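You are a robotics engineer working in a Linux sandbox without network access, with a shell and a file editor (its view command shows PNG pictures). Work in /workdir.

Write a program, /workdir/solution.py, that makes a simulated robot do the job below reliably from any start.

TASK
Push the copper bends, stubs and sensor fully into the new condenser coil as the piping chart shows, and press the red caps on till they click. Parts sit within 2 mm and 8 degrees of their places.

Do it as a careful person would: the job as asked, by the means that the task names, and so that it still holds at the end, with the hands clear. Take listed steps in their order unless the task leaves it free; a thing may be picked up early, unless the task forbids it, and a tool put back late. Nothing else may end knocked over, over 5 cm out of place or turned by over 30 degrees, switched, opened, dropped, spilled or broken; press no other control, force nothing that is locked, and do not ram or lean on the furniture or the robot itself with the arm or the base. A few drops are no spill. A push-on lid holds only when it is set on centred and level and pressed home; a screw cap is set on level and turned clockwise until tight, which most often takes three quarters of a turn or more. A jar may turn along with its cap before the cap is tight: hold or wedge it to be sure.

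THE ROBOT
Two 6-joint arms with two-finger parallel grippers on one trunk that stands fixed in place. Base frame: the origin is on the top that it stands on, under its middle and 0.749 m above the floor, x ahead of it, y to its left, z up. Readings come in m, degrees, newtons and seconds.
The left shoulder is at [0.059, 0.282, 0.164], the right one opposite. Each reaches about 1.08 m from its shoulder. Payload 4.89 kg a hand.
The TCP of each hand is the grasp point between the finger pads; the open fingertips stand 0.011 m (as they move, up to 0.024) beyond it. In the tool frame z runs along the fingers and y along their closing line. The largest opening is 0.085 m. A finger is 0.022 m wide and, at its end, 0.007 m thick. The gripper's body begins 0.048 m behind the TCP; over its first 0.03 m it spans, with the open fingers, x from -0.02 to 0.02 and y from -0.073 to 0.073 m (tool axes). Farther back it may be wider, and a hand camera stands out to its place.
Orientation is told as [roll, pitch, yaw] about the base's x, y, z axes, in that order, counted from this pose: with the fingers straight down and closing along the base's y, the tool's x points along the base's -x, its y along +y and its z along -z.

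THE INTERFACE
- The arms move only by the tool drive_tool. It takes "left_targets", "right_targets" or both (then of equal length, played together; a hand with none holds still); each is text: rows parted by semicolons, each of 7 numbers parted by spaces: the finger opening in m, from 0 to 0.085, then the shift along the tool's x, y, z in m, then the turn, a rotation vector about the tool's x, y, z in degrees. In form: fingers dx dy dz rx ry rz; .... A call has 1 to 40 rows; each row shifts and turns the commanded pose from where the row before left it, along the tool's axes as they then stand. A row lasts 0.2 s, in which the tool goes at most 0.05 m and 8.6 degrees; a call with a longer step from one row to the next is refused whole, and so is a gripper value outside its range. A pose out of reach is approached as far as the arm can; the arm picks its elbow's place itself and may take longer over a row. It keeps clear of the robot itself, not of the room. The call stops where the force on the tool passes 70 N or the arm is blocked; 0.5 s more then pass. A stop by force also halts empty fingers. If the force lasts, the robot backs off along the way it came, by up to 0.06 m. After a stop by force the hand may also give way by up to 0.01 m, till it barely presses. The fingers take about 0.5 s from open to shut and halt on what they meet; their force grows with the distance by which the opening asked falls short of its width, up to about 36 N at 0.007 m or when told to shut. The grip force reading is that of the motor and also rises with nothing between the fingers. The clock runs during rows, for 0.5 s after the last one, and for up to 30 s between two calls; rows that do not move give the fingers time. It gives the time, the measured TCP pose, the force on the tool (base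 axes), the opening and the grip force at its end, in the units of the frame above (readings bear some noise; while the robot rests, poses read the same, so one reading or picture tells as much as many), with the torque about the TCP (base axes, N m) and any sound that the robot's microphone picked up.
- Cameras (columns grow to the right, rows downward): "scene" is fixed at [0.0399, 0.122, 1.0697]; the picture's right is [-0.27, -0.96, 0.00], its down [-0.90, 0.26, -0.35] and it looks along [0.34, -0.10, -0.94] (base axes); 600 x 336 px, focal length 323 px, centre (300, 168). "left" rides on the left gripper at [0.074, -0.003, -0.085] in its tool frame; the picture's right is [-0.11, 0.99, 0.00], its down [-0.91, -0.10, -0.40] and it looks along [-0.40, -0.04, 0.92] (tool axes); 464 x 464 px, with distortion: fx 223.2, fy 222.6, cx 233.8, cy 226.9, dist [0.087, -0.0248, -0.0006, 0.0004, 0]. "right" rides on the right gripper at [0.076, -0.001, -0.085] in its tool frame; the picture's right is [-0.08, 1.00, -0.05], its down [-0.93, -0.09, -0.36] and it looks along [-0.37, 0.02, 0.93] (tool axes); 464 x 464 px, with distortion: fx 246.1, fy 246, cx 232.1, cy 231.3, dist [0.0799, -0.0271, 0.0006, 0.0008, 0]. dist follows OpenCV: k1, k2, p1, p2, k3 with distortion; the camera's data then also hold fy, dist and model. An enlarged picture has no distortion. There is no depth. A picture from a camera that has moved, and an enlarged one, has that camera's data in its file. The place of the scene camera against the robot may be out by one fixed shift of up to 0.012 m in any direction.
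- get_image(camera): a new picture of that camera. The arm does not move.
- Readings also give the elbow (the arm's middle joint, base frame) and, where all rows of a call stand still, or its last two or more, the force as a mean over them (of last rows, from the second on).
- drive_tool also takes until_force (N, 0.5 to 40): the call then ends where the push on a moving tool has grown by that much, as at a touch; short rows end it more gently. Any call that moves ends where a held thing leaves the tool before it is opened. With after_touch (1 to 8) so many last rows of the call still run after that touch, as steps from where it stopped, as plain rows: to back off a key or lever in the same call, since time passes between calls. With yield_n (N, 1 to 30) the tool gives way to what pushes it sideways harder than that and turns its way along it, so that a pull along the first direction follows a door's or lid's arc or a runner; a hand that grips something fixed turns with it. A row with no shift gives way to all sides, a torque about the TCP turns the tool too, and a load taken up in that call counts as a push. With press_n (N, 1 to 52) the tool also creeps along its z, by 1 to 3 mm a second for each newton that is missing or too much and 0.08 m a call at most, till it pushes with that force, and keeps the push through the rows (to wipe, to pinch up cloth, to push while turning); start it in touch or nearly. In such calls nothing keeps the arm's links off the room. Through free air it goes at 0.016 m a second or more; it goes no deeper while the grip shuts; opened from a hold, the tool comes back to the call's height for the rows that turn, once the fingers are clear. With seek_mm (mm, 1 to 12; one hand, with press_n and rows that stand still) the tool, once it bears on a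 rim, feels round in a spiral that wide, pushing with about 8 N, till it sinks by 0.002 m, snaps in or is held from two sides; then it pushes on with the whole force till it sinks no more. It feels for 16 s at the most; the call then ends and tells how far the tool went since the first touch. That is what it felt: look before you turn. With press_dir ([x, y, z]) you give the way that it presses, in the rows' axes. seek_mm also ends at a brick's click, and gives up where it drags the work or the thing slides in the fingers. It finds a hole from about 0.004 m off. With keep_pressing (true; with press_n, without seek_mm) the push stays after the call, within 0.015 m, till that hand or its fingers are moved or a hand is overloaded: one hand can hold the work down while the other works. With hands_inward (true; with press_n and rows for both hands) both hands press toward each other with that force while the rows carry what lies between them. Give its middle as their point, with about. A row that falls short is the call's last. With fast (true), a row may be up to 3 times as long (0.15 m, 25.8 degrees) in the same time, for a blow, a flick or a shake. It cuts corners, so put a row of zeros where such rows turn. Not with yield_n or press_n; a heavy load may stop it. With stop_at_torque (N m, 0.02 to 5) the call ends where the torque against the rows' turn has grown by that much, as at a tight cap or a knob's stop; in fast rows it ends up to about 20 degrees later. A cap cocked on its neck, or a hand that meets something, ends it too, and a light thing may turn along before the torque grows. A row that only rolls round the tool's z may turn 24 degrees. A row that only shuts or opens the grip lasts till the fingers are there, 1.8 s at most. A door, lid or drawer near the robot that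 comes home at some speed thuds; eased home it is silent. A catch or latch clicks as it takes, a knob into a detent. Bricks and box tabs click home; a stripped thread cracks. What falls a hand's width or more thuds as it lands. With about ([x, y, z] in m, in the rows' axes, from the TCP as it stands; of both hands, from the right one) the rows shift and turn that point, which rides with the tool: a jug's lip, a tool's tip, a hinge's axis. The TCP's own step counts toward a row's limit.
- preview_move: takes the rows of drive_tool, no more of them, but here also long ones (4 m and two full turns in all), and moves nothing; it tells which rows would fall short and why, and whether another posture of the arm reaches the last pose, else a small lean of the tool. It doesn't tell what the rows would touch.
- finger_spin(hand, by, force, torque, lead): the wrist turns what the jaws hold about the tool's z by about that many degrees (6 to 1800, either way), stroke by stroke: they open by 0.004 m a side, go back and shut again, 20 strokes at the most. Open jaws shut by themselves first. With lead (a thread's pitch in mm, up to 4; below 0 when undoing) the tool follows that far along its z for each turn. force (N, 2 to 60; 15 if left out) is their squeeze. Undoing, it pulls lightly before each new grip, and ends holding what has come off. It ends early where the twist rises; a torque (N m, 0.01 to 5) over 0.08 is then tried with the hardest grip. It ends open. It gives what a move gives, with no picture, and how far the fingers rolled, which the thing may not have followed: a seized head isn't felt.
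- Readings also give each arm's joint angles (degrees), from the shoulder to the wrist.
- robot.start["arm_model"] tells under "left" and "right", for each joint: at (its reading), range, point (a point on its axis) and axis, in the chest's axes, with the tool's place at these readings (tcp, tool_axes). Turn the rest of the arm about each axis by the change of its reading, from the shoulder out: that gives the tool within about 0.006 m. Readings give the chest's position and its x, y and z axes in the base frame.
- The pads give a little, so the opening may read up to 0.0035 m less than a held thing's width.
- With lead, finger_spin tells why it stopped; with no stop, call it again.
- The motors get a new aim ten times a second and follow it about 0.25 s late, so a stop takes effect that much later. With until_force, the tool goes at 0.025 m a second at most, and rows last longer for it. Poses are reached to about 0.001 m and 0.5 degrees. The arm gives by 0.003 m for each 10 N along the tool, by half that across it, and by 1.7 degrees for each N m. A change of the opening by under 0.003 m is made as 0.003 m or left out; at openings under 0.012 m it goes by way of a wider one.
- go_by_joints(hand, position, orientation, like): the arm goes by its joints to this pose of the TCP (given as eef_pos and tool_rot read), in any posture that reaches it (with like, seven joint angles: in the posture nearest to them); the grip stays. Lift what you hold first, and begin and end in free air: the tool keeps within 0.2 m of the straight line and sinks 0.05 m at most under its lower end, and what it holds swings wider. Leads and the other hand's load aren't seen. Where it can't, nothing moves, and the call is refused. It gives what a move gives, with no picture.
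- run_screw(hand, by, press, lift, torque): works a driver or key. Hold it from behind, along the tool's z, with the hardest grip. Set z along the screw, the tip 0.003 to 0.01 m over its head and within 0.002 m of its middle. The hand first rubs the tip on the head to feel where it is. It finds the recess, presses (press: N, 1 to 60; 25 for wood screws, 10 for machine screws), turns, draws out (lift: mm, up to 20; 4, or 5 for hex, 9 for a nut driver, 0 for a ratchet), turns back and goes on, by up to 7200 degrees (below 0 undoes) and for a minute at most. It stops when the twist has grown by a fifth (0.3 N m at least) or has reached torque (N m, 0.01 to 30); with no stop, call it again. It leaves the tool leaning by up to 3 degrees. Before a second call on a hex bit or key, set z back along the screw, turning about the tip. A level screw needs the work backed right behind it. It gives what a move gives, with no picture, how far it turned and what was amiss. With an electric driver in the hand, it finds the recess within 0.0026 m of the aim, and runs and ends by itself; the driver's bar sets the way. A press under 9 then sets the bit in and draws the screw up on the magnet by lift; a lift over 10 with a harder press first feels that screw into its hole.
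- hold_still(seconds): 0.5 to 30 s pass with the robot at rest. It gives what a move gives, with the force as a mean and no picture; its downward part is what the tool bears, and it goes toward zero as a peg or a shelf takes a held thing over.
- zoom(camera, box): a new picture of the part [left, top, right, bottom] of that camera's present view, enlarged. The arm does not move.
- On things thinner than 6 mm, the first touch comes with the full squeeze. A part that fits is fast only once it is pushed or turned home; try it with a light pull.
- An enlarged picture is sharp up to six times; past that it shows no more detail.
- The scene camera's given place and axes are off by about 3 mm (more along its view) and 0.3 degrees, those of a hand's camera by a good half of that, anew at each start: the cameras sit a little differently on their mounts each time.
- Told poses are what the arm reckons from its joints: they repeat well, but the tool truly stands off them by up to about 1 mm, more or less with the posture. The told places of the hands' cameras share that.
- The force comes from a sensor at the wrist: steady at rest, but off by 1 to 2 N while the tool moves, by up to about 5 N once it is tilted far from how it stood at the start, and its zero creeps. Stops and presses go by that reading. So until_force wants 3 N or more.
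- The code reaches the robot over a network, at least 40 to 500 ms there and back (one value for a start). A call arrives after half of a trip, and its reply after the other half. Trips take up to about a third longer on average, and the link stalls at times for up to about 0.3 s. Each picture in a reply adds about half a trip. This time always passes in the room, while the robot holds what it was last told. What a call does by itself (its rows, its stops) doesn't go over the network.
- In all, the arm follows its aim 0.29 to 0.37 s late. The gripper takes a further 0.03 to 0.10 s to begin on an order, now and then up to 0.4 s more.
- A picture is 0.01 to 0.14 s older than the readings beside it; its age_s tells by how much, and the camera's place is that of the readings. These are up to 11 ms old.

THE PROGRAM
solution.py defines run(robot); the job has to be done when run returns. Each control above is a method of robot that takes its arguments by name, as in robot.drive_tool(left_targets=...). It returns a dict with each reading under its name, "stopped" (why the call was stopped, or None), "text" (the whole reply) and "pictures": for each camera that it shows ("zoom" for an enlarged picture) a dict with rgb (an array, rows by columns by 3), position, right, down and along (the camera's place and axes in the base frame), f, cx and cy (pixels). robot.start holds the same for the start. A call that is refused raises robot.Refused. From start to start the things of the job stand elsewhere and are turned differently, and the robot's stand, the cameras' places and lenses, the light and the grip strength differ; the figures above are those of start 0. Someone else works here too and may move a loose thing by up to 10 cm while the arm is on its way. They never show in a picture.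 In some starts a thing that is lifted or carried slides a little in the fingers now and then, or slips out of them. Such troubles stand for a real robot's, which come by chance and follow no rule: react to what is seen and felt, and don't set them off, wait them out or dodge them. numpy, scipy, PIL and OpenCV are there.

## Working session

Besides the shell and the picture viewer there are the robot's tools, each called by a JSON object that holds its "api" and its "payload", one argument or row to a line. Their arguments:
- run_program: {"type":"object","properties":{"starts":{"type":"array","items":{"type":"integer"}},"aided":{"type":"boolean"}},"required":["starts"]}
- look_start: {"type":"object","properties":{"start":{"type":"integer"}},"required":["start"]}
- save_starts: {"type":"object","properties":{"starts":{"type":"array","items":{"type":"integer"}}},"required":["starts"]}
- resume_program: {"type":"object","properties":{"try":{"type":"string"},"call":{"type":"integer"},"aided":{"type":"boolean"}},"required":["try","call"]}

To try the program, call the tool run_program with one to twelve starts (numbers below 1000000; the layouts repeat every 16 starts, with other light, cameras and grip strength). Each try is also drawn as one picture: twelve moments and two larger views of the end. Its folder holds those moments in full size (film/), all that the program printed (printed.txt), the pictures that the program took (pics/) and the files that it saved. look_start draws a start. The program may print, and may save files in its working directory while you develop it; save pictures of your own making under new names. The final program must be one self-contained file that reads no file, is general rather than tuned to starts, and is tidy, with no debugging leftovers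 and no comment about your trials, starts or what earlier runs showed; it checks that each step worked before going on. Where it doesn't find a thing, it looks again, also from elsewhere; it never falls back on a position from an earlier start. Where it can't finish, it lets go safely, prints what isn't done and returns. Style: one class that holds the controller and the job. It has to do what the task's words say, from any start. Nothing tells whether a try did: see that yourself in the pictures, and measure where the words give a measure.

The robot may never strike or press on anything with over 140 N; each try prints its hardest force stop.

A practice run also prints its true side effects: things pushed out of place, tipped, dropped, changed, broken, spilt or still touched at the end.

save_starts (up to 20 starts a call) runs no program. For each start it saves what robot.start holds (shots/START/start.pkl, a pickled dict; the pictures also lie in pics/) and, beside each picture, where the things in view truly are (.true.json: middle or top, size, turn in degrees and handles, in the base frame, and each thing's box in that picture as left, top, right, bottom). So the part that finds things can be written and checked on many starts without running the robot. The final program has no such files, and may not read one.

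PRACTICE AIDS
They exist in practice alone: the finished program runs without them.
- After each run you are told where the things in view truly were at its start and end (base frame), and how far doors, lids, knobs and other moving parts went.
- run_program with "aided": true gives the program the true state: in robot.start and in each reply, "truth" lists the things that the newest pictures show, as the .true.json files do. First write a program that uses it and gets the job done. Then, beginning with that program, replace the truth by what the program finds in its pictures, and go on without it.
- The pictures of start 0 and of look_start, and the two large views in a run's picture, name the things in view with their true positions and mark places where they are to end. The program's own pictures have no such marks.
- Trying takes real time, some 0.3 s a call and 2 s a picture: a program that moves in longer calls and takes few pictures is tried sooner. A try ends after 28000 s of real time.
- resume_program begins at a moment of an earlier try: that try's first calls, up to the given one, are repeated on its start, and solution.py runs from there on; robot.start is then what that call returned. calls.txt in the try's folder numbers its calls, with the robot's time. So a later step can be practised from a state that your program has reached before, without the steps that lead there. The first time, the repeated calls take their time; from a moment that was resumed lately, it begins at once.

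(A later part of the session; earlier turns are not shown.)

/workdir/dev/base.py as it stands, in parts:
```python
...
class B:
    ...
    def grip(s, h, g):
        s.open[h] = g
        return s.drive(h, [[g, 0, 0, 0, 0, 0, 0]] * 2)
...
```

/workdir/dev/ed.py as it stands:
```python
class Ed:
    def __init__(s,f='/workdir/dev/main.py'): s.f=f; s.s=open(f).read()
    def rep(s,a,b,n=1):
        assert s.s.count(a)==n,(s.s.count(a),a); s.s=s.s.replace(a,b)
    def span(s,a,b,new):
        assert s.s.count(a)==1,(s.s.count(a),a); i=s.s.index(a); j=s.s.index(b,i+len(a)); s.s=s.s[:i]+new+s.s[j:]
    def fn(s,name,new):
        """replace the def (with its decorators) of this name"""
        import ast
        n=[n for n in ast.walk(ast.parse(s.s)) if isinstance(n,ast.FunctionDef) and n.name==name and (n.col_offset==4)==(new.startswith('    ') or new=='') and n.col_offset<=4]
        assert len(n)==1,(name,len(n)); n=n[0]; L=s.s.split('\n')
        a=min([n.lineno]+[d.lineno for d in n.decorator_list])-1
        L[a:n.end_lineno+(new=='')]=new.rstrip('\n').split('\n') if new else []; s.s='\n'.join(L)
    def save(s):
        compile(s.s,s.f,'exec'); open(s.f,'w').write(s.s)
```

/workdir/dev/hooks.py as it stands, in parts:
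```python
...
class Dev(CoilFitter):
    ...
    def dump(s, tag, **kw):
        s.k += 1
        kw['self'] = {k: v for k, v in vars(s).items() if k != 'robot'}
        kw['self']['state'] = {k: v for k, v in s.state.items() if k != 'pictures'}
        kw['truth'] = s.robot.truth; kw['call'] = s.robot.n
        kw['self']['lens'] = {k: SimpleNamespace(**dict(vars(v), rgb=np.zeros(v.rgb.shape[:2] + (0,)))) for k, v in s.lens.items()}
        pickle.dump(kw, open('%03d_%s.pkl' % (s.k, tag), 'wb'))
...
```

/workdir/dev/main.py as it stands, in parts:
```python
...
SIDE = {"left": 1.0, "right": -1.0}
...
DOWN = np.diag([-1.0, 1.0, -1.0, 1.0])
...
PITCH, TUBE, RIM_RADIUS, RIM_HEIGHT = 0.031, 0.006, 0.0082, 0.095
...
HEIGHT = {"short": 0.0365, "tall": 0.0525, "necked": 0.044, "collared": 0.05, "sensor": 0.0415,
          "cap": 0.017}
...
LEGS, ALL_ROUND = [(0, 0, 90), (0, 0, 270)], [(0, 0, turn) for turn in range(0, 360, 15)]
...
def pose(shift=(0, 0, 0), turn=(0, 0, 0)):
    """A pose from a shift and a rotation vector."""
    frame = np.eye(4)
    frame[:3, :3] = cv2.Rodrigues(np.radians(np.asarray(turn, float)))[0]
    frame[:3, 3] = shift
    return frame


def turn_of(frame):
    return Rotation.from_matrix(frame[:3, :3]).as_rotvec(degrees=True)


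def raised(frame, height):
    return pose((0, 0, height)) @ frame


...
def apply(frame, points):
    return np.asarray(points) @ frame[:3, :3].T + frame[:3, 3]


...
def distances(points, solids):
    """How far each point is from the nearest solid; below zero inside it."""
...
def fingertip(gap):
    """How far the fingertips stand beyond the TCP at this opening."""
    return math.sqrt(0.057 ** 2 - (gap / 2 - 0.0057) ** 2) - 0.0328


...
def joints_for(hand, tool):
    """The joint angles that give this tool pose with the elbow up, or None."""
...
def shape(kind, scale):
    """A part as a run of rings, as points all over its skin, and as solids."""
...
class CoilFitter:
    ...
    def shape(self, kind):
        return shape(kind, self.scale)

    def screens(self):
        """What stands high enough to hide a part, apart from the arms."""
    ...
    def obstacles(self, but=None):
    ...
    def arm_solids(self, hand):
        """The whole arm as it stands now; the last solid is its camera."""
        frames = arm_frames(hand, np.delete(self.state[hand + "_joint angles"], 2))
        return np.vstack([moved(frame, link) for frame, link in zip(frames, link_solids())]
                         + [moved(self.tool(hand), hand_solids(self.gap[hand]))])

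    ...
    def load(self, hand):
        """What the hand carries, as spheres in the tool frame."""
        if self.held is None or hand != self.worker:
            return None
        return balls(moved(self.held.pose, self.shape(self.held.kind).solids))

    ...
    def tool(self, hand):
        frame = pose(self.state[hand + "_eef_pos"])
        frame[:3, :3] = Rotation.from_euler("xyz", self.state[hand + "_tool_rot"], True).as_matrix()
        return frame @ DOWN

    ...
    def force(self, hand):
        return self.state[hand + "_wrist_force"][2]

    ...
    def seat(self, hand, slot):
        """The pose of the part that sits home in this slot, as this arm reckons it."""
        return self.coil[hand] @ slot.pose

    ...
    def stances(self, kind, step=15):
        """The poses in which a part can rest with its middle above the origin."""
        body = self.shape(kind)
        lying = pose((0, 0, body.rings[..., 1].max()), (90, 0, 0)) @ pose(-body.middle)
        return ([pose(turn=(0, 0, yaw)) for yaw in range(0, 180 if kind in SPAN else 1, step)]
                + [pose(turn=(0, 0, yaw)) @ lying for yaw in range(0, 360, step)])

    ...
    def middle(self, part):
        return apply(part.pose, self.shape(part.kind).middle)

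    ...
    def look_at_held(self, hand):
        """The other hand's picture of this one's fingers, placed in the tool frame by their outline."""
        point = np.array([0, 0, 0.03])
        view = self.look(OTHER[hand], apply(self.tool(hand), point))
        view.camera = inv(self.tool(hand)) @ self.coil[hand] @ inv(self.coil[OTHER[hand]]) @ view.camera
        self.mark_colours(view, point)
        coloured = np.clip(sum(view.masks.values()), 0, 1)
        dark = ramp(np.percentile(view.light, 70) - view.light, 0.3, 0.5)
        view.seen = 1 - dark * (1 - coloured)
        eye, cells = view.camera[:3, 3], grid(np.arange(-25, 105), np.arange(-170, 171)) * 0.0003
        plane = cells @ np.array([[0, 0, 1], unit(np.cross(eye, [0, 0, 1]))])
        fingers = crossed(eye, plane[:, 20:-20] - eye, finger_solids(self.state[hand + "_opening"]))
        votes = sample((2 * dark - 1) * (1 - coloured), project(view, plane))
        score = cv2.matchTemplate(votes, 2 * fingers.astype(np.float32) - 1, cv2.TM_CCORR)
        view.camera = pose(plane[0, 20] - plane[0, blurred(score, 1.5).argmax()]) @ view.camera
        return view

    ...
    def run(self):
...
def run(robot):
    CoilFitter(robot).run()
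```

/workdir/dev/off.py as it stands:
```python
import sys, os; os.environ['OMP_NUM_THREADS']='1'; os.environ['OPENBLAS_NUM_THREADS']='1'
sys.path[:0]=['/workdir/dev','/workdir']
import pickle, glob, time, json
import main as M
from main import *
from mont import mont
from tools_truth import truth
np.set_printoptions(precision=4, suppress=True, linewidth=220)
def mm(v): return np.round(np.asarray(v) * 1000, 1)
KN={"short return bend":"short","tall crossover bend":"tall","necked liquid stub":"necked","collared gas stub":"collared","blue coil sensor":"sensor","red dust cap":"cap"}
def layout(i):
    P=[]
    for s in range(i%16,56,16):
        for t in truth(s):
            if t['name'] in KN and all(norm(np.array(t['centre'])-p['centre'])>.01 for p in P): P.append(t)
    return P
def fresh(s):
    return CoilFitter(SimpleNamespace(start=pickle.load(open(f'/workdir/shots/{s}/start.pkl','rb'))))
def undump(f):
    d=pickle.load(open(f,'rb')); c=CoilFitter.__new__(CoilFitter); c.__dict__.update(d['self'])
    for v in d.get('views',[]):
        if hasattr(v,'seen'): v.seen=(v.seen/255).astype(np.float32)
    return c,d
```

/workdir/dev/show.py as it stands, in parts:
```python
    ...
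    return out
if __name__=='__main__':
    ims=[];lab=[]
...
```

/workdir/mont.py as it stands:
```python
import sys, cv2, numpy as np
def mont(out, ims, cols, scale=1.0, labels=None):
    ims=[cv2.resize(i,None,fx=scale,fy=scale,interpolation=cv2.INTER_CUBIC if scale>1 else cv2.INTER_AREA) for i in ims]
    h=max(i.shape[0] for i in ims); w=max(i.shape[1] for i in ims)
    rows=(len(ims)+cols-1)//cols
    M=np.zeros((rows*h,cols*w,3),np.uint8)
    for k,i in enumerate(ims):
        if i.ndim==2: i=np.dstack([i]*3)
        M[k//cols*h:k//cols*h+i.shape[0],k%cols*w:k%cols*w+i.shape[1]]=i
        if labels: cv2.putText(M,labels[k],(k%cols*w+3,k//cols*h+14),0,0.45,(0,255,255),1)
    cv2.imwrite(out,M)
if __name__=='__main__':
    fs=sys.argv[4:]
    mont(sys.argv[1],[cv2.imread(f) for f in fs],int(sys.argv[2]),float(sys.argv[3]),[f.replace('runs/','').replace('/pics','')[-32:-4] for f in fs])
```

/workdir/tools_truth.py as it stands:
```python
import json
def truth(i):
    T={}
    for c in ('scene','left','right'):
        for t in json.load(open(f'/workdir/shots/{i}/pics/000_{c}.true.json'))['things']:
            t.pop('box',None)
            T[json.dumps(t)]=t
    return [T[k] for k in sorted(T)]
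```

```bash
cd /workdir/dev && cat > mklay.py <<'EOF'
from off import *
out={}
for d_ in glob.glob('../runs/012_*')+['../runs/010_start0']:
    s=int(d_.split('start')[1]); f=sorted(glob.glob(d_+'/*.pkl')); c,d=undump(f[min(7,len(f)-1)])
    out[s]=dict(work=c.work,scale=c.scale,chart=c.chart,parts=[(KN[t['name']],t['centre'],t.get('yaw',0),t['tilt'],t['foot_top_z']) for t in layout(s)],plan=None)
    if c.chart is not None:
        c2,d=undump(glob.glob(d_+'/*chart.pkl')[0]); out[s]['plan']=c2.decode_chart(c2.locate_chart(d['views'][0])[1])
pickle.dump(out,open('lay.pkl','wb')); print({s:o['plan'] is not None for s,o in out.items()}, len({str(o['plan']) for o in out.values()}))
EOF
python mklay.py
cat > sim.py <<'EOF'
"""kinematic Monte-Carlo of the planner: sim.py first last [slip probability]"""
from off import *
import traceback
from multiprocessing import Pool
LAY=pickle.load(open('/workdir/dev/lay.pkl','rb')); PLANS=[o['plan'] for o in LAY.values() if o['plan']]
PS=float(sys.argv[3]) if len(sys.argv)>3 else 0
class Refused(Exception): pass
class Bot:
    Refused=Refused
    def __init__(s,seed):
        s.start=pickle.load(open(f'/workdir/shots/{seed%56}/start.pkl','rb')); s.st=dict(s.start); s.floor=-1; s.width=0; s.slip=None; s.t=0; s.n=0
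    def drive_tool(s,left_targets=None,right_targets=None,until_force=None,**kw):
        h='left' if left_targets else 'right'; stop=None; c=s.c; s.n+=1
        for r in (left_targets or right_targets).split(';'):
            r=[float(x) for x in r.split()]; assert norm(r[1:4])<=.05 and norm(r[4:])<=8.6
            s.cmd[h]=s.cmd[h]@pose(r[1:4],r[4:]); s.t+=.2
            if until_force and s.cmd[h][2,3]<s.floor: s.cmd[h][2,3]=s.floor; stop='touch'; break
            if s.slip and s.t>s.slip and c.held: s.slip=None; s.width=0; c.drop(); s.st[c.worker+'_opening']=0; stop='the held thing left the tool'; break
        T=s.cmd[h].copy(); f=max(s.floor-T[2,3],0)/.00037; T[2,3]=max(T[2,3],s.floor); s.t+=.7
        q=joints_for(h,T)
        if q is None: c.log.append('UNREACHABLE '+str([f.name for f in traceback.extract_stack()][-7:-1])); q=np.delete(s.st[h+'_joint angles'],2)
        s.st=dict(s.st,**{h+'_eef_pos':T[:3,3],h+'_tool_rot':Rotation.from_matrix((T@DOWN)[:3,:3]).as_euler('xyz',True),h+'_joint angles':np.insert(q,2,0),h+'_opening':max(r[0],s.width if h==c.worker else 0),h+'_wrist_force':[0,0,f],'stopped':stop,'t':s.t})
        return s.st
class Sim(CoilFitter):
    def __init__(s,seed):
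        b=Bot(seed); super().__init__(b); b.c=s; b.cmd={h:s.tool(h) for h in SIDE}; s.log=[]; s.rng=r=np.random.default_rng(seed); s.downs=0; s.drops=0
        L=LAY[seed%13]; W=L['work']; s.sc=L['scale']
        if seed%13==4: W=W@pose((0,-.031*s.sc,0))
        s.W=W if seed<13 else pose((r.uniform(.28,.37),r.choice([r.uniform(-.16,.03),r.uniform(-.3,.05)]),r.uniform(-.012,0)),(0,0,r.uniform(-7,7)))
        s.C=L['chart'] if seed<13 and L['chart'] is not None else s.W@pose((r.uniform(.18,.205),r.uniform(-.08,.08),0),(0,0,r.uniform(-4,4)))@pose(turn=(0,30,0))
        s.plan=PLANS[seed%len(PLANS)]; s.L=L; s.W0=W; s.seed=seed
    def populate(s):
        s.T=[]; need=['short']*8+['tall','necked','collared','cap']*2+['sensor']
        for k,p,yaw,tilt,ft in s.L['parts']:
            if k not in need: continue
            w=apply(inv(s.W0),p); z=ft[0]-s.W0[2,3]; z=.008 if abs(w[0]-.016)<.1 and .24<abs(w[1])<.372 or abs(w[0])<.05 and abs(w[1])<.2 else 0
            st=np.eye(4) if tilt<45 else s.stances(k)[-24]
            F=s.W@inv(s.W0)@pose((*p[:2],s.W0[2,3]+z),(0,0,yaw))@st
            if s.seed<13 or distances(apply(F,s.shape(k).skin[::5]),s.screens()).min()>.012 and norm(abs(F[:2,3])-[.06,.42])>.135 and F[0,3]>.11: s.T.append(SimpleNamespace(kind=k,pose=F)); need.remove(k)
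        for k in need:
            while 1:
                F=s.W@pose((s.rng.uniform(-.15,.2),s.rng.uniform(-.42,.42),0),(0,0,s.rng.uniform(0,360)))
                if s.free(k,F)>.03: break
            s.T.append(SimpleNamespace(kind=k,pose=F))
    def free(s,k,F):
        P=s.parts; s.parts=s.T; o=s.obstacles(); s.parts=P
        return distances(apply(F,s.shape(k).skin[::5]),o).min()
    def drop(s):
        k=s.held.kind; p=s.robot.cmd[s.worker][:3,3]; r=s.rng; s.drops+=1; w=apply(inv(s.W),p)
        if abs(w[0])<.04 and abs(w[1])<.2: s.log.append('over coil')
        for i in range(10000):
            st=s.stances(k)[-24] if k!='cap' else [s.stances(k)[-24],np.eye(4),pose((0,0,.017*s.scale),(180,0,0))][r.integers(3)]
            F=pose((*(p[:2]+r.normal(0,.02+i*1e-4,2)),s.W[2,3]),(0,0,r.uniform(0,360)))@st; w=apply(inv(s.W)@F,s.shape(k).middle)
            if abs(w[0]-.016)<.1 and .245<abs(w[1])<.367: F=raised(F,.0181)
            if s.free(k,F)>0: break
        s.T.append(SimpleNamespace(kind=k,pose=F))
    def look(s,hand,point=None,radius=0): return SimpleNamespace(camera=s.tool(hand)@s.mount[hand])
    def look_down(s,hand,point,radius=None): return s.look(hand)
    def look_at_held(s,hand): return None
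    def spot_coil(s,v): return np.r_[s.W[:3,3]+[0,0,RIM_HEIGHT*s.sc],turn_of(s.W)[2],s.sc]
    def fit_coil(s,views,coil,rim=None):
        if rim and len(views)<6: s.log.append(f'calib views {len(views)}')
        return coil,np.eye(4)
    def calibrate(s,h,coil):
        s.robot.floor=coil[2]+fingertip(0)
        try: return super().calibrate(h,coil)
        finally: s.robot.floor=-1
    def locate_chart(s,v): return s.C,None
    def decode_chart(s,f): return s.plan
    def read_chart(s): super().read_chart(); s.populate()
    def find_parts(s,views):
        if len(views)<12: s.log.append(f'survey views {len(views)}')
        return [SimpleNamespace(kind=t.kind,pose=t.pose,quality=.8,examined=False) for t in s.T]
    def fit_resting(s,colour,point,views,*a):
        t=min(s.T,key=lambda t:norm(s.middle(t)-point)); return SimpleNamespace(kind=t.kind,pose=t.pose,quality=.9)
    def best_fit(s,*a): return SimpleNamespace(pose=s.held.pose@pose(s.rng.normal(0,.0003,3),s.rng.normal(0,.7,3)),quality=.9)
    def refine(s,k,f,*a): return f
    def edges(s,*a): return [[]]
    def pick(s,part,grip):
        s.robot.width=grip.width; s.picking=part; super().pick(part,grip)
    def set_gap(s,h,gap):
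        if gap==0 and s.robot.width and not s.held:
            s.T.remove(min(s.T,key=lambda t:norm(s.middle(t)-s.middle(s.picking)))) if 0 else None
            t=min(s.T,key=lambda t:norm(s.middle(t)-s.middle(s.picking))); s.T=[x for x in s.T if x is not t]
            s.robot.slip=s.robot.t+1.5+s.rng.uniform(0,8) if s.rng.random()<PS else None
        super().set_gap(h,gap)
    def let_go(s,*a): s.robot.width=0; s.robot.slip=None; super().let_go(*a)
    def floored(s,z,f,*a):
        s.robot.floor=z
        try: return f(*a)
        finally: s.robot.floor=-1
    def insert(s,p): return s.floored(p.tool[2,3],super().insert,p)
    def travel(s,*a):
        z=s.robot.floor; s.robot.floor=-1; super().travel(*a); s.robot.floor=z
    def set_down(s,r): s.downs+=1; k=s.held.kind; s.floored(r.tool[2,3],super().set_down,r); s.T.append(SimpleNamespace(kind=k,pose=r.pose))
    def press_home(s,h,slot): s.floored(s.seat(h,slot)[2,3]+HEIGHT[slot.kind]*s.scale+fingertip(0),super().press_home,h,slot)
    def plan_grip(s,part,*a):
        t=time.process_time(); r=super().plan_grip(part,*a); t=time.process_time()-t
        if t>8: s.log.append(f'slow {part.kind} {t:.0f}s')
        return r
    def attempt(s,step,*a):
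        try: step(*a); return True
        except RuntimeError as e:
            if not s.held: s.robot.width=0
            w=''
            if a and hasattr(a[0],'pose'): F=inv(s.W)@a[0].pose; w=f'{np.round(mm(apply(F,s.shape(a[0].kind).middle)))} z{np.round(F[:3,2],1)} base{np.round(mm(s.middle(a[0])[:2]))}'
            m=f'{e} {[f.name for f in traceback.extract_tb(e.__traceback__)][2:]} {w}'
            if m not in s.log: s.log.append(m)
            return False
def one(seed):
    import io,contextlib
    t=time.process_time(); c=Sim(seed)
    with contextlib.redirect_stdout(io.StringIO()):
        try: c.run()
        except Exception: c.log.append(traceback.format_exc())
    return f'{seed}: home {sum(x.home for x in c.slots)} y {c.W[1,3]:.2f} t {c.robot.t:.0f} cpu {time.process_time()-t:.0f} drops {c.drops} downs {c.downs}'+''.join('\n     '+l for l in c.log[:5])
if __name__=='__main__':
    for r in Pool(2).imap_unordered(one,range(int(sys.argv[1]),int(sys.argv[2]))): print(r,flush=True)
EOF
timeout 550 python sim.py 0 13 2>&1 | cut -c1-220
```

```text
{10: False, 6: True, 2: True, 7: True, 9: False, 4: True, 3: False, 11: False, 1: True, 12: True, 5: True, 8: True, 0: True} 2
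1: home 0 y -0.03 t 126 cpu 2 drops 0 downs 0
     Traceback (most recent call last):
  File "/workdir/dev/sim.py", line 114, in one
    try: c.run()
         ~~~~~^^
  File "/workdir/dev/main.py", line 1469, in run
    self.do_stage(kinds)
    ~~~~~~~~~~~~~^^^^^^^
  File "/workdir/dev/main.py", line 1462, in do_stage
    elif not self.attempt(found[0], *found[1]):
             ~~~~~~~~~~~~^^^^^^^^^^^^^^^^^^^^^
  File "/workdir/dev/sim.py", line 102, in attempt
    try: step(*a); return True
         ~~~~^^^^
  File "/workdir/dev/main.py", line 1386, in handle
    self.press_home(grip.hand, placing.slot)
    ~~~~~~~~~~~~~~~^^^^^^^^^^^^^^^^^^^^^^^^^
  File "/workdir/dev/sim.py", line 96, in press_home
    def press_home(s,h,slot): s.floored(s.seat(h,slot)[2,3]+HEIGHT[slot.kind]*s.scale+fingertip(0),super().press_home,h,slot)
                              ~~~~~~~~~^^^^^^^^^^^^^^^^^^^^^^^^^^^^^^^^^^^^^^^^^^^^^^^^^^^^^^^^^^^^^^^^^^^^^^^^^^^^^^^^^^^^^^
  File "/workdir/dev/sim.py", line 90, in floored
    try: return f(*a)
                ~^^^^
  File "/workdir/dev/main.py", line 1351, in press_home
    above = self.easiest(hand, [(0, downward(top + [0, 0, hover], yaw + turn)) for turn in ALL_ROUND], 0, 0.008,
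                                    ~~~~~~~~^^^^^^^^^^^^^^^^^^^^^^^^^^^^^^^^^
  File "/workdir/dev/main.py", line 120, in downward
    return pose(position, (0, 0, yaw)) @ pose(turn=(0, pitch, 0)) @ DOWN
           ~~~~^^^^^^^^^^^^^^^^^^^^^^^
  File "/workdir/dev/main.py", line 105, in pose
    frame[:3, :3] = cv2.Rodrigues(np.radians(np.asarray(turn, float)))[0]
                                             ~~~~~~~~~~^^^^^^^^^^^^^
ValueError: setting an array element with a sequence. The requested array has an inhomogeneous shape after 1 dimensions. The detected shape was (3,) + inhomogeneous part.

0: home 0 y -0.01 t 129 cpu 2 drops 0 downs 0
     Traceback (most recent call last):
  File "/workdir/dev/sim.py", line 114, in one
    try: c.run()
         ~~~~~^^
  File "/workdir/dev/main.py", line 1469, in run
    self.do_stage(kinds)
    ~~~~~~~~~~~~~^^^^^^^
  File "/workdir/dev/main.py", line 1462, in do_stage
    elif not self.attempt(found[0], *found[1]):
             ~~~~~~~~~~~~^^^^^^^^^^^^^^^^^^^^^
  File "/workdir/dev/sim.py", line 102, in attempt
    try: step(*a); return True
         ~~~~^^^^
  File "/workdir/dev/main.py", line 1386, in handle
    self.press_home(grip.hand, placing.slot)
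    ~~~~~~~~~~~~~~~^^^^^^^^^^^^^^^^^^^^^^^^^
  File "/workdir/dev/sim.py", line 96, in press_home
    def press_home(s,h,slot): s.floored(s.seat(h,slot)[2,3]+HEIGHT[slot.kind]*s.scale+fingertip(0),super().press_home,h,slot)
                              ~~~~~~~~~^^^^^^^^^^^^^^^^^^^^^^^^^^^^^^^^^^^^^^^^^^^^^^^^^^^^^^^^^^^^^^^^^^^^^^^^^^^^^^^^^^^^^^
  File "/workdir/dev/sim.py", line 90, in floored
    try: return f(*a)
                ~^^^^
  File "/workdir/dev/main.py", line 1351, in press_home
    above = self.easiest(hand, [(0, downward(top + [0, 0, hover], yaw + turn)) for turn in ALL_ROUND], 0, 0.008,
                                    ~~~~~~~~^^^^^^^^^^^^^^^^^^^^^^^^^^^^^^^^^
  File "/workdir/dev/main.py", line 120, in downward
    return pose(position, (0, 0, yaw)) @ pose(turn=(0, pitch, 0)) @ DOWN
           ~~~~^^^^^^^^^^^^^^^^^^^^^^^
  File "/workdir/dev/main.py", line 105, in pose
    frame[:3, :3] = cv2.Rodrigues(np.radians(np.asarray(turn, float)))[0]
                                             ~~~~~~~~~~^^^^^^^^^^^^^
ValueError: setting an array element with a sequence. The requested array has an inhomogeneous shape after 1 dimensions. The detected shape was (3,) + inhomogeneous part.

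2: home 0 y -0.03 t 122 cpu 2 drops 0 downs 0
     Traceback (most recent call last):
  File "/workdir/dev/sim.py", line 114, in one
    try: c.run()
         ~~~~~^^
  File "/workdir/dev/main.py", line 1469, in run
    self.do_stage(kinds)
    ~~~~~~~~~~~~~^^^^^^^
  File "/workdir/dev/main.py", line 1462, in do_stage
    elif not self.attempt(found[0], *found[1]):
             ~~~~~~~~~~~~^^^^^^^^^^^^^^^^^^^^^
  File "/workdir/dev/sim.py", line 102, in attempt
    try: step(*a); return True
         ~~~~^^^^
  File "/workdir/dev/main.py", line 1386, in handle
    self.press_home(grip.hand, placing.slot)
    ~~~~~~~~~~~~~~~^^^^^^^^^^^^^^^^^^^^^^^^^
  File "/workdir/dev/sim.py", line 96, in press_home
    def press_home(s,h,slot): s.floored(s.seat(h,slot)[2,3]+HEIGHT[slot.kind]*s.scale+fingertip(0),super().press_home,h,slot)
                              ~~~~~~~~~^^^^^^^^^^^^^^^^^^^^^^^^^^^^^^^^^^^^^^^^^^^^^^^^^^^^^^^^^^^^^^^^^^^^^^^^^^^^^^^^^^^^^^
  File "/workdir/dev/sim.py", line 90, in floored
    try: return f(*a)
                ~^^^^
  File "/workdir/dev/main.py", line 1351, in press_home
    above = self.easiest(hand, [(0, downward(top + [0, 0, hover], yaw + turn)) for turn in ALL_ROUND], 0, 0.008,
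                                    ~~~~~~~~^^^^^^^^^^^^^^^^^^^^^^^^^^^^^^^^^
  File "/workdir/dev/main.py", line 120, in downward
    return pose(position, (0, 0, yaw)) @ pose(turn=(0, pitch, 0)) @ DOWN
           ~~~~^^^^^^^^^^^^^^^^^^^^^^^
  File "/workdir/dev/main.py", line 105, in pose
    frame[:3, :3] = cv2.Rodrigues(np.radians(np.asarray(turn, float)))[0]
                                             ~~~~~~~~~~^^^^^^^^^^^^^
ValueError: setting an array element with a sequence. The requested array has an inhomogeneous shape after 1 dimensions. The detected shape was (3,) + inhomogeneous part.

3: home 0 y -0.16 t 122 cpu 2 drops 0 downs 0
     Traceback (most recent call last):
  File "/workdir/dev/sim.py", line 114, in one
    try: c.run()
         ~~~~~^^
  File "/workdir/dev/main.py", line 1469, in run
    self.do_stage(kinds)
    ~~~~~~~~~~~~~^^^^^^^
  File "/workdir/dev/main.py", line 1462, in do_stage
    elif not self.attempt(found[0], *found[1]):
             ~~~~~~~~~~~~^^^^^^^^^^^^^^^^^^^^^
  File "/workdir/dev/sim.py", line 102, in attempt
    try: step(*a); return True
         ~~~~^^^^
  File "/workdir/dev/main.py", line 1386, in handle
    self.press_home(grip.hand, placing.slot)
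    ~~~~~~~~~~~~~~~^^^^^^^^^^^^^^^^^^^^^^^^^
  File "/workdir/dev/sim.py", line 96, in press_home
    def press_home(s,h,slot): s.floored(s.seat(h,slot)[2,3]+HEIGHT[slot.kind]*s.scale+fingertip(0),super().press_home,h,slot)
                              ~~~~~~~~~^^^^^^^^^^^^^^^^^^^^^^^^^^^^^^^^^^^^^^^^^^^^^^^^^^^^^^^^^^^^^^^^^^^^^^^^^^^^^^^^^^^^^^
  File "/workdir/dev/sim.py", line 90, in floored
    try: return f(*a)
                ~^^^^
  File "/workdir/dev/main.py", line 1351, in press_home
    above = self.easiest(hand, [(0, downward(top + [0, 0, hover], yaw + turn)) for turn in ALL_ROUND], 0, 0.008,
                                    ~~~~~~~~^^^^^^^^^^^^^^^^^^^^^^^^^^^^^^^^^
  File "/workdir/dev/main.py", line 120, in downward
    return pose(position, (0, 0, yaw)) @ pose(turn=(0, pitch, 0)) @ DOWN
           ~~~~^^^^^^^^^^^^^^^^^^^^^^^
  File "/workdir/dev/main.py", line 105, in pose
    frame[:3, :3] = cv2.Rodrigues(np.radians(np.asarray(turn, float)))[0]
                                             ~~~~~~~~~~^^^^^^^^^^^^^
ValueError: setting an array element with a sequence. The requested array has an inhomogeneous shape after 1 dimensions. The detected shape was (3,) + inhomogeneous part.

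4: home 0 y -0.01 t 130 cpu 2 drops 0 downs 0
     Traceback (most recent call last):
  File "/workdir/dev/sim.py", line 114, in one
    try: c.run()
         ~~~~~^^
  File "/workdir/dev/main.py", line 1469, in run
    self.do_stage(kinds)
    ~~~~~~~~~~~~~^^^^^^^
  File "/workdir/dev/main.py", line 1462, in do_stage
    elif not self.attempt(found[0], *found[1]):
             ~~~~~~~~~~~~^^^^^^^^^^^^^^^^^^^^^
  File "/workdir/dev/sim.py", line 102, in attempt
    try: step(*a); return True
         ~~~~^^^^
  File "/workdir/dev/main.py", line 1386, in handle
    self.press_home(grip.hand, placing.slot)
    ~~~~~~~~~~~~~~~^^^^^^^^^^^^^^^^^^^^^^^^^
  File "/workdir/dev/sim.py", line 96, in press_home
    def press_home(s,h,slot): s.floored(s.seat(h,slot)[2,3]+HEIGHT[slot.kind]*s.scale+fingertip(0),super().press_home,h,slot)
                              ~~~~~~~~~^^^^^^^^^^^^^^^^^^^^^^^^^^^^^^^^^^^^^^^^^^^^^^^^^^^^^^^^^^^^^^^^^^^^^^^^^^^^^^^^^^^^^^
  File "/workdir/dev/sim.py", line 90, in floored
    try: return f(*a)
                ~^^^^
  File "/workdir/dev/main.py", line 1351, in press_home
    above = self.easiest(hand, [(0, downward(top + [0, 0, hover], yaw + turn)) for turn in ALL_ROUND], 0, 0.008,
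                                    ~~~~~~~~^^^^^^^^^^^^^^^^^^^^^^^^^^^^^^^^^
  File "/workdir/dev/main.py", line 120, in downward
    return pose(position, (0, 0, yaw)) @ pose(turn=(0, pitch, 0)) @ DOWN
           ~~~~^^^^^^^^^^^^^^^^^^^^^^^
  File "/workdir/dev/main.py", line 105, in pose
    frame[:3, :3] = cv2.Rodrigues(np.radians(np.asarray(turn, float)))[0]
                                             ~~~~~~~~~~^^^^^^^^^^^^^
ValueError: setting an array element with a sequence. The requested array has an inhomogeneous shape after 1 dimensions. The detected shape was (3,) + inhomogeneous part.

5: home 0 y -0.10 t 121 cpu 1 drops 0 downs 0
     Traceback (most recent call last):
  File "/workdir/dev/sim.py", line 114, in one
    try: c.run()
         ~~~~~^^
  File "/workdir/dev/main.py", line 1469, in run
    self.do_stage(kinds)
    ~~~~~~~~~~~~~^^^^^^^
  File "/workdir/dev/main.py", line 1462, in do_stage
    elif not self.attempt(found[0], *found[1]):
             ~~~~~~~~~~~~^^^^^^^^^^^^^^^^^^^^^
  File "/workdir/dev/sim.py", line 102, in attempt
    try: step(*a); return True
         ~~~~^^^^
  File "/workdir/dev/main.py", line 1386, in handle
    self.press_home(grip.hand, placing.slot)
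    ~~~~~~~~~~~~~~~^^^^^^^^^^^^^^^^^^^^^^^^^
  File "/workdir/dev/sim.py", line 96, in press_home
    def press_home(s,h,slot): s.floored(s.seat(h,slot)[2,3]+HEIGHT[slot.kind]*s.scale+fingertip(0),super().press_home,h,slot)
                              ~~~~~~~~~^^^^^^^^^^^^^^^^^^^^^^^^^^^^^^^^^^^^^^^^^^^^^^^^^^^^^^^^^^^^^^^^^^^^^^^^^^^^^^^^^^^^^^
  File "/workdir/dev/sim.py", line 90, in floored
    try: return f(*a)
                ~^^^^
  File "/workdir/dev/main.py", line 1351, in press_home
    above = self.easiest(hand, [(0, downward(top + [0, 0, hover], yaw + turn)) for turn in ALL_ROUND], 0, 0.008,
                                    ~~~~~~~~^^^^^^^^^^^^^^^^^^^^^^^^^^^^^^^^^
  File "/workdir/dev/main.py", line 120, in downward
    return pose(position, (0, 0, yaw)) @ pose(turn=(0, pitch, 0)) @ DOWN
           ~~~~^^^^^^^^^^^^^^^^^^^^^^^
  File "/workdir/dev/main.py", line 105, in pose
    frame[:3, :3] = cv2.Rodrigues(np.radians(np.asarray(turn, float)))[0]
                                             ~~~~~~~~~~^^^^^^^^^^^^^
ValueError: setting an array element with a sequence. The requested array has an inhomogeneous shape after 1 dimensions. The detected shape was (3,) + inhomogeneous part.

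6: home 0 y -0.04 t 127 cpu 1 drops 0 downs 0
     Traceback (most recent call last):
  File "/workdir/dev/sim.py", line 114, in one
    try: c.run()
         ~~~~~^^
  File "/workdir/dev/main.py", line 1469, in run
    self.do_stage(kinds)
    ~~~~~~~~~~~~~^^^^^^^
  File "/workdir/dev/main.py", line 1462, in do_stage
    elif not self.attempt(found[0], *found[1]):
             ~~~~~~~~~~~~^^^^^^^^^^^^^^^^^^^^^
  File "/workdir/dev/sim.py", line 102, in attempt
    try: step(*a); return True
         ~~~~^^^^
  File "/workdir/dev/main.py", line 1386, in handle
    self.press_home(grip.hand, placing.slot)
    ~~~~~~~~~~~~~~~^^^^^^^^^^^^^^^^^^^^^^^^^
  File "/workdir/dev/sim.py", line 96, in press_home
    def press_home(s,h,slot): s.floored(s.seat(h,slot)[2,3]+HEIGHT[slot.kind]*s.scale+fingertip(0),super().press_home,h,slot)
                              ~~~~~~~~~^^^^^^^^^^^^^^^^^^^^^^^^^^^^^^^^^^^^^^^^^^^^^^^^^^^^^^^^^^^^^^^^^^^^^^^^^^^^^^^^^^^^^^
  File "/workdir/dev/sim.py", line 90, in floored
    try: return f(*a)
                ~^^^^
  File "/workdir/dev/main.py", line 1351, in press_home
    above = self.easiest(hand, [(0, downward(top + [0, 0, hover], yaw + turn)) for turn in ALL_ROUND], 0, 0.008,
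                                    ~~~~~~~~^^^^^^^^^^^^^^^^^^^^^^^^^^^^^^^^^
  File "/workdir/dev/main.py", line 120, in downward
    return pose(position, (0, 0, yaw)) @ pose(turn=(0, pitch, 0)) @ DOWN
           ~~~~^^^^^^^^^^^^^^^^^^^^^^^
  File "/workdir/dev/main.py", line 105, in pose
    frame[:3, :3] = cv2.Rodrigues(np.radians(np.asarray(turn, float)))[0]
                                             ~~~~~~~~~~^^^^^^^^^^^^^
ValueError: setting an array element with a sequence. The requested array has an inhomogeneous shape after 1 dimensions. The detected shape was (3,) + inhomogeneous part.

7: home 0 y -0.09 t 127 cpu 1 drops 0 downs 0
     Traceback (most recent call last):
  File "/workdir/dev/sim.py", line 114, in one
    try: c.run()
         ~~~~~^^
  File "/workdir/dev/main.py", line 1469, in run
    self.do_stage(kinds)
    ~~~~~~~~~~~~~^^^^^^^
  File "/workdir/dev/main.py", line 1462, in do_stage
    elif not self.attempt(found[0], *found[1]):
             ~~~~~~~~~~~~^^^^^^^^^^^^^^^^^^^^^
  File "/workdir/dev/sim.py", line 102, in attempt
    try: step(*a); return True
         ~~~~^^^^
  File "/workdir/dev/main.py", line 1386, in handle
    self.press_home(grip.hand, placing.slot)
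    ~~~~~~~~~~~~~~~^^^^^^^^^^^^^^^^^^^^^^^^^
  File "/workdir/dev/sim.py", line 96, in press_home
    def press_home(s,h,slot): s.floored(s.seat(h,slot)[2,3]+HEIGHT[slot.kind]*s.scale+fingertip(0),super().press_home,h,slot)
                              ~~~~~~~~~^^^^^^^^^^^^^^^^^^^^^^^^^^^^^^^^^^^^^^^^^^^^^^^^^^^^^^^^^^^^^^^^^^^^^^^^^^^^^^^^^^^^^^
  File "/workdir/dev/sim.py", line 90, in floored
    try: return f(*a)
                ~^^^^
  File "/workdir/dev/main.py", line 1351, in press_home
    above = self.easiest(hand, [(0, downward(top + [0, 0, hover], yaw + turn)) for turn in ALL_ROUND], 0, 0.008,
                                    ~~~~~~~~^^^^^^^^^^^^^^^^^^^^^^^^^^^^^^^^^
  File "/workdir/dev/main.py", line 120, in downward
    return pose(position, (0, 0, yaw)) @ pose(turn=(0, pitch, 0)) @ DOWN
           ~~~~^^^^^^^^^^^^^^^^^^^^^^^
  File "/workdir/dev/main.py", line 105, in pose
    frame[:3, :3] = cv2.Rodrigues(np.radians(np.asarray(turn, float)))[0]
                                             ~~~~~~~~~~^^^^^^^^^^^^^
ValueError: setting an array element with a sequence. The requested array has an inhomogeneous shape after 1 dimensions. The detected shape was (3,) + inhomogeneous part.

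8: home 0 y -0.06 t 123 cpu 1 drops 0 downs 0
     Traceback (most recent call last):
  File "/workdir/dev/sim.py", line 114, in one
    try: c.run()
         ~~~~~^^
  File "/workdir/dev/main.py", line 1469, in run
    self.do_stage(kinds)
    ~~~~~~~~~~~~~^^^^^^^
  File "/workdir/dev/main.py", line 1462, in do_stage
    elif not self.attempt(found[0], *found[1]):
             ~~~~~~~~~~~~^^^^^^^^^^^^^^^^^^^^^
  File "/workdir/dev/sim.py", line 102, in attempt
    try: step(*a); return True
         ~~~~^^^^
  File "/workdir/dev/main.py", line 1386, in handle
    self.press_home(grip.hand, placing.slot)
    ~~~~~~~~~~~~~~~^^^^^^^^^^^^^^^^^^^^^^^^^
  File "/workdir/dev/sim.py", line 96, in press_home
    def press_home(s,h,slot): s.floored(s.seat(h,slot)[2,3]+HEIGHT[slot.kind]*s.scale+fingertip(0),super().press_home,h,slot)
                              ~~~~~~~~~^^^^^^^^^^^^^^^^^^^^^^^^^^^^^^^^^^^^^^^^^^^^^^^^^^^^^^^^^^^^^^^^^^^^^^^^^^^^^^^^^^^^^^
  File "/workdir/dev/sim.py", line 90, in floored
    try: return f(*a)
                ~^^^^
  File "/workdir/dev/main.py", line 1351, in press_home
    above = self.easiest(hand, [(0, downward(top + [0, 0, hover], yaw + turn)) for turn in ALL_ROUND], 0, 0.008,
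                                    ~~~~~~~~^^^^^^^^^^^^^^^^^^^^^^^^^^^^^^^^^
  File "/workdir/dev/main.py", line 120, in downward
    return pose(position, (0, 0, yaw)) @ pose(turn=(0, pitch, 0)) @ DOWN
           ~~~~^^^^^^^^^^^^^^^^^^^^^^^
  File "/workdir/dev/main.py", line 105, in pose
    frame[:3, :3] = cv2.Rodrigues(np.radians(np.asarray(turn, float)))[0]
                                             ~~~~~~~~~~^^^^^^^^^^^^^
ValueError: setting an array element with a sequence. The requested array has an inhomogeneous shape after 1 dimensions. The detected shape was (3,) + inhomogeneous part.

9: home 0 y -0.15 t 122 cpu 2 drops 0 downs 0
     Traceback (most recent call last):
  File "/workdir/dev/sim.py", line 114, in one
    try: c.run()
         ~~~~~^^
  File "/workdir/dev/main.py", line 1469, in run
    self.do_stage(kinds)
    ~~~~~~~~~~~~~^^^^^^^
  File "/workdir/dev/main.py", line 1462, in do_stage
    elif not self.attempt(found[0], *found[1]):
             ~~~~~~~~~~~~^^^^^^^^^^^^^^^^^^^^^
  File "/workdir/dev/sim.py", line 102, in attempt
    try: step(*a); return True
         ~~~~^^^^
  File "/workdir/dev/main.py", line 1386, in handle
    self.press_home(grip.hand, placing.slot)
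    ~~~~~~~~~~~~~~~^^^^^^^^^^^^^^^^^^^^^^^^^
  File "/workdir/dev/sim.py", line 96, in press_home
    def press_home(s,h,slot): s.floored(s.seat(h,slot)[2,3]+HEIGHT[slot.kind]*s.scale+fingertip(0),super().press_home,h,slot)
                              ~~~~~~~~~^^^^^^^^^^^^^^^^^^^^^^^^^^^^^^^^^^^^^^^^^^^^^^^^^^^^^^^^^^^^^^^^^^^^^^^^^^^^^^^^^^^^^^
  File "/workdir/dev/sim.py", line 90, in floored
    try: return f(*a)
                ~^^^^
  File "/workdir/dev/main.py", line 1351, in press_home
    above = self.easiest(hand, [(0, downward(top + [0, 0, hover], yaw + turn)) for turn in ALL_ROUND], 0, 0.008,
                                    ~~~~~~~~^^^^^^^^^^^^^^^^^^^^^^^^^^^^^^^^^
  File "/workdir/dev/main.py", line 120, in downward
    return pose(position, (0, 0, yaw)) @ pose(turn=(0, pitch, 0)) @ DOWN
           ~~~~^^^^^^^^^^^^^^^^^^^^^^^
  File "/workdir/dev/main.py", line 105, in pose
    frame[:3, :3] = cv2.Rodrigues(np.radians(np.asarray(turn, float)))[0]
                                             ~~~~~~~~~~^^^^^^^^^^^^^
ValueError: setting an array element with a sequence. The requested array has an inhomogeneous shape after 1 dimensions. The detected shape was (3,) + inhomogeneous part.

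10: home 0 y -0.15 t 123 cpu 2 drops 0 downs 0
     Traceback (most recent call last):
  File "/workdir/dev/sim.py", line 114, in one
    try: c.run()
         ~~~~~^^
  File "/workdir/dev/main.py", line 1469, in run
    self.do_stage(kinds)
    ~~~~~~~~~~~~~^^^^^^^
  File "/workdir/dev/main.py", line 1462, in do_stage
    elif not self.attempt(found[0], *found[1]):
             ~~~~~~~~~~~~^^^^^^^^^^^^^^^^^^^^^
  File "/workdir/dev/sim.py", line 102, in attempt
    try: step(*a); return True
         ~~~~^^^^
  File "/workdir/dev/main.py", line 1386, in handle
    self.press_home(grip.hand, placing.slot)
    ~~~~~~~~~~~~~~~^^^^^^^^^^^^^^^^^^^^^^^^^
  File "/workdir/dev/sim.py", line 96, in press_home
    def press_home(s,h,slot): s.floored(s.seat(h,slot)[2,3]+HEIGHT[slot.kind]*s.scale+fingertip(0),super().press_home,h,slot)
                              ~~~~~~~~~^^^^^^^^^^^^^^^^^^^^^^^^^^^^^^^^^^^^^^^^^^^^^^^^^^^^^^^^^^^^^^^^^^^^^^^^^^^^^^^^^^^^^^
  File "/workdir/dev/sim.py", line 90, in floored
    try: return f(*a)
                ~^^^^
  File "/workdir/dev/main.py", line 1351, in press_home
    above = self.easiest(hand, [(0, downward(top + [0, 0, hover], yaw + turn)) for turn in ALL_ROUND], 0, 0.008,
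                                    ~~~~~~~~^^^^^^^^^^^^^^^^^^^^^^^^^^^^^^^^^
  File "/workdir/dev/main.py", line 120, in downward
    return pose(position, (0, 0, yaw)) @ pose(turn=(0, pitch, 0)) @ DOWN
           ~~~~^^^^^^^^^^^^^^^^^^^^^^^
  File "/workdir/dev/main.py", line 105, in pose
    frame[:3, :3] = cv2.Rodrigues(np.radians(np.asarray(turn, float)))[0]
                                             ~~~~~~~~~~^^^^^^^^^^^^^
ValueError: setting an array element with a sequence. The requested array has an inhomogeneous shape after 1 dimensions. The detected shape was (3,) + inhomogeneous part.

11: home 0 y -0.28 t 132 cpu 2 drops 0 downs 0
     Traceback (most recent call last):
  File "/workdir/dev/sim.py", line 114, in one
    try: c.run()
         ~~~~~^^
  File "/workdir/dev/main.py", line 1469, in run
    self.do_stage(kinds)
    ~~~~~~~~~~~~~^^^^^^^
  File "/workdir/dev/main.py", line 1462, in do_stage
    elif not self.attempt(found[0], *found[1]):
             ~~~~~~~~~~~~^^^^^^^^^^^^^^^^^^^^^
  File "/workdir/dev/sim.py", line 102, in attempt
    try: step(*a); return True
         ~~~~^^^^
  File "/workdir/dev/main.py", line 1386, in handle
    self.press_home(grip.hand, placing.slot)
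    ~~~~~~~~~~~~~~~^^^^^^^^^^^^^^^^^^^^^^^^^
  File "/workdir/dev/sim.py", line 96, in press_home
    def press_home(s,h,slot): s.floored(s.seat(h,slot)[2,3]+HEIGHT[slot.kind]*s.scale+fingertip(0),super().press_home,h,slot)
                              ~~~~~~~~~^^^^^^^^^^^^^^^^^^^^^^^^^^^^^^^^^^^^^^^^^^^^^^^^^^^^^^^^^^^^^^^^^^^^^^^^^^^^^^^^^^^^^^
  File "/workdir/dev/sim.py", line 90, in floored
    try: return f(*a)
                ~^^^^
  File "/workdir/dev/main.py", line 1351, in press_home
    above = self.easiest(hand, [(0, downward(top + [0, 0, hover], yaw + turn)) for turn in ALL_ROUND], 0, 0.008,
                                    ~~~~~~~~^^^^^^^^^^^^^^^^^^^^^^^^^^^^^^^^^
  File "/workdir/dev/main.py", line 120, in downward
    return pose(position, (0, 0, yaw)) @ pose(turn=(0, pitch, 0)) @ DOWN
           ~~~~^^^^^^^^^^^^^^^^^^^^^^^
  File "/workdir/dev/main.py", line 105, in pose
    frame[:3, :3] = cv2.Rodrigues(np.radians(np.asarray(turn, float)))[0]
                                             ~~~~~~~~~~^^^^^^^^^^^^^
ValueError: setting an array element with a sequence. The requested array has an inhomogeneous shape after 1 dimensions. The detected shape was (3,) + inhomogeneous part.

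12: home 0 y -0.07 t 129 cpu 2 drops 0 downs 0
     Traceback (most recent call last):
  File "/workdir/dev/sim.py", line 114, in one
    try: c.run()
         ~~~~~^^
  File "/workdir/dev/main.py", line 1469, in run
    self.do_stage(kinds)
    ~~~~~~~~~~~~~^^^^^^^
  File "/workdir/dev/main.py", line 1462, in do_stage
    elif not self.attempt(found[0], *found[1]):
             ~~~~~~~~~~~~^^^^^^^^^^^^^^^^^^^^^
  File "/workdir/dev/sim.py", line 102, in attempt
    try: step(*a); return True
         ~~~~^^^^
  File "/workdir/dev/main.py", line 1386, in handle
    self.press_home(grip.hand, placing.slot)
    ~~~~~~~~~~~~~~~^^^^^^^^^^^^^^^^^^^^^^^^^
  File "/workdir/dev/sim.py", line 96, in press_home
    def press_home(s,h,slot): s.floored(s.seat(h,slot)[2,3]+HEIGHT[slot.kind]*s.scale+fingertip(0),super().press_home,h,slot)
                              ~~~~~~~~~^^^^^^^^^^^^^^^^^^^^^^^^^^^^^^^^^^^^^^^^^^^^^^^^^^^^^^^^^^^^^^^^^^^^^^^^^^^^^^^^^^^^^^
  File "/workdir/dev/sim.py", line 90, in floored
    try: return f(*a)
                ~^^^^
  File "/workdir/dev/main.py", line 1351, in press_home
    above = self.easiest(hand, [(0, downward(top + [0, 0, hover], yaw + turn)) for turn in ALL_ROUND], 0, 0.008,
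                                    ~~~~~~~~^^^^^^^^^^^^^^^^^^^^^^^^^^^^^^^^^
  File "/workdir/dev/main.py", line 120, in downward
    return pose(position, (0, 0, yaw)) @ pose(turn=(0, pitch, 0)) @ DOWN
           ~~~~^^^^^^^^^^^^^^^^^^^^^^^
  File "/workdir/dev/main.py", line 105, in pose
    frame[:3, :3] = cv2.Rodrigues(np.radians(np.asarray(turn, float)))[0]
                                             ~~~~~~~~~~^^^^^^^^^^^^^
ValueError: setting an array element with a sequence. The requested array has an inhomogeneous shape after 1 dimensions. The detected shape was (3,) + inhomogeneous part.
```

```bash
cd /workdir/dev && python - <<'EOF'
from ed import Ed
e=Ed()
e.rep("yaw + turn)) for turn in ALL_ROUND]","yaw + turn)) for turn in range(0, 360, 15)]")
e.save()
e=Ed('sim.py')
e.rep("c.log.append(traceback.format_exc())","c.log.insert(0,'CRASH '+traceback.format_exc()[-500:])")
e.rep("range(int(sys.argv[1]),int(sys.argv[2]))): print(r,flush=True)","range(int(sys.argv[1]),int(sys.argv[2]))):\n        print(r,flush=True)\n        if 'CRASH' in r: break")
e.save()
EOF
timeout 550 python sim.py 0 13 2>&1 | cut -c1-200 | head -50
```

```text
0: home 15 y -0.01 t 895 cpu 15 drops 0 downs 1
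     the cap at front 11 does not go home ['press_home', 'floored', 'press_home'] [-78. -80.   8.] z[0. 0. 1.] base[239. -90.]
     the cap at front 11 does not go home ['floored', 'press_home'] 
     the cap at back 2 does not go home ['press_home', 'floored', 'press_home'] [ 136. -262.    8.] z[0. 0. 1.] base[ 446. -279.]
     the cap at back 2 does not go home ['floored', 'press_home'] 
1: home 15 y -0.03 t 823 cpu 15 drops 0 downs 0
     the cap at front 11 does not go home ['press_home', 'floored', 'press_home'] [-73. -80.   8.] z[0. 0. 1.] base[ 296. -116.]
     the cap at front 11 does not go home ['floored', 'press_home'] 
     the cap at back 2 does not go home ['press_home', 'floored', 'press_home'] [104. 105.   8.] z[0. 0. 1.] base[457.  83.]
     the cap at back 2 does not go home ['floored', 'press_home'] 
2: home 15 y -0.03 t 817 cpu 12 drops 0 downs 0
     the cap at back 2 does not go home ['press_home', 'floored', 'press_home'] [-55. 405.   8.] z[0. 0. 1.] base[280. 369.]
     the cap at back 2 does not go home ['floored', 'press_home'] 
     the cap at front 11 does not go home ['press_home', 'floored', 'press_home'] [-116. -271.    8.] z[0. 0. 1.] base[ 252. -309.]
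     the cap at front 11 does not go home ['floored', 'press_home'] 
3: home 15 y -0.16 t 828 cpu 14 drops 0 downs 0
     the cap at front 11 does not go home ['press_home', 'floored', 'press_home'] [-118. -248.    9.] z[0. 0. 1.] base[ 194. -396.]
     the cap at front 11 does not go home ['floored', 'press_home'] 
     the left hand has no room there ['floored', 'press_home', 'easiest'] 
     the cap at back 2 does not go home ['press_home', 'floored', 'press_home'] [153. 219.   9.] z[0. 0. 1.] base[504.  46.]
     the cap at back 2 does not go home ['floored', 'press_home'] 
4: home 15 y -0.01 t 909 cpu 22 drops 0 downs 2
     the cap at front 11 does not go home ['press_home', 'floored', 'press_home'] [ 183. -215.    8.] z[0. 0. 1.] base[ 450. -245.]
     the cap at front 11 does not go home ['floored', 'press_home'] 
     the cap at back 2 does not go home ['press_home', 'floored', 'press_home'] [  86. -150.    8.] z[0. 0. 1.] base[ 359. -172.]
     the cap at back 2 does not go home ['floored', 'press_home'] 
6: home 15 y -0.04 t 826 cpu 12 drops 0 downs 0
     the cap at front 11 does not go home ['press_home', 'floored', 'press_home'] [145.  65.   8.] z[0. 0. 1.] base[475.   8.]
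     the cap at front 11 does not go home ['floored', 'press_home'] 
     the cap at back 2 does not go home ['press_home', 'floored', 'press_home'] [-86. 174.   8.] z[0. 0. 1.] base[259. 144.]
     the cap at back 2 does not go home ['floored', 'press_home'] 
5: home 13 y -0.10 t 944 cpu 34 drops 0 downs 0
     the short bend cannot be gripped where it is [] [-86. -51.   6.] z[-0.9 -0.4  0. ] base[ 222. -145.]
     the cap cannot be gripped where it is [] [ -42. -218.    8.] z[0. 0. 1.] base[ 259. -314.]
     the cap at front 11 does not go home ['press_home', 'floored', 'press_home'] [-62.  62.   8.] z[0. 0. 1.] base[252. -33.]
     the cap at front 11 does not go home ['floored', 'press_home'] 
8: home 15 y -0.06 t 839 cpu 14 drops 0 downs 0
     the cap at front 11 does not go home ['press_home', 'floored', 'press_home'] [91. 83.  9.] z[0. 0. 1.] base[439.  17.]
     the cap at front 11 does not go home ['floored', 'press_home'] 
     the cap at back 2 does not go home ['press_home', 'floored', 'press_home'] [206. 382.   9.] z[0. 0. 1.] base[571. 309.]
     the cap at back 2 does not go home ['floored', 'press_home'] 
9: home 15 y -0.15 t 844 cpu 15 drops 0 downs 0
     the cap at front 11 does not go home ['press_home', 'floored', 'press_home'] [90. 53.  8.] z[0. 0. 1.] base[447. -99.]
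     the cap at front 11 does not go home ['floored', 'press_home'] 
     the cap at back 2 does not go home ['press_home', 'floored', 'press_home'] [122. 182.   8.] z[0. 0. 1.] base[486.  28.]
     the cap at back 2 does not go home ['floored', 'press_home'] 
7: home 15 y -0.09 t 907 cpu 30 drops 0 downs 2
     slow short 10s
     the cap at front 11 does not go home ['press_home', 'floored', 'press_home'] [-128.  -74.    8.] z[0. 0. 1.] base[ 208. -158.]
     the cap at front 11 does not go home ['floored', 'press_home'] 
```

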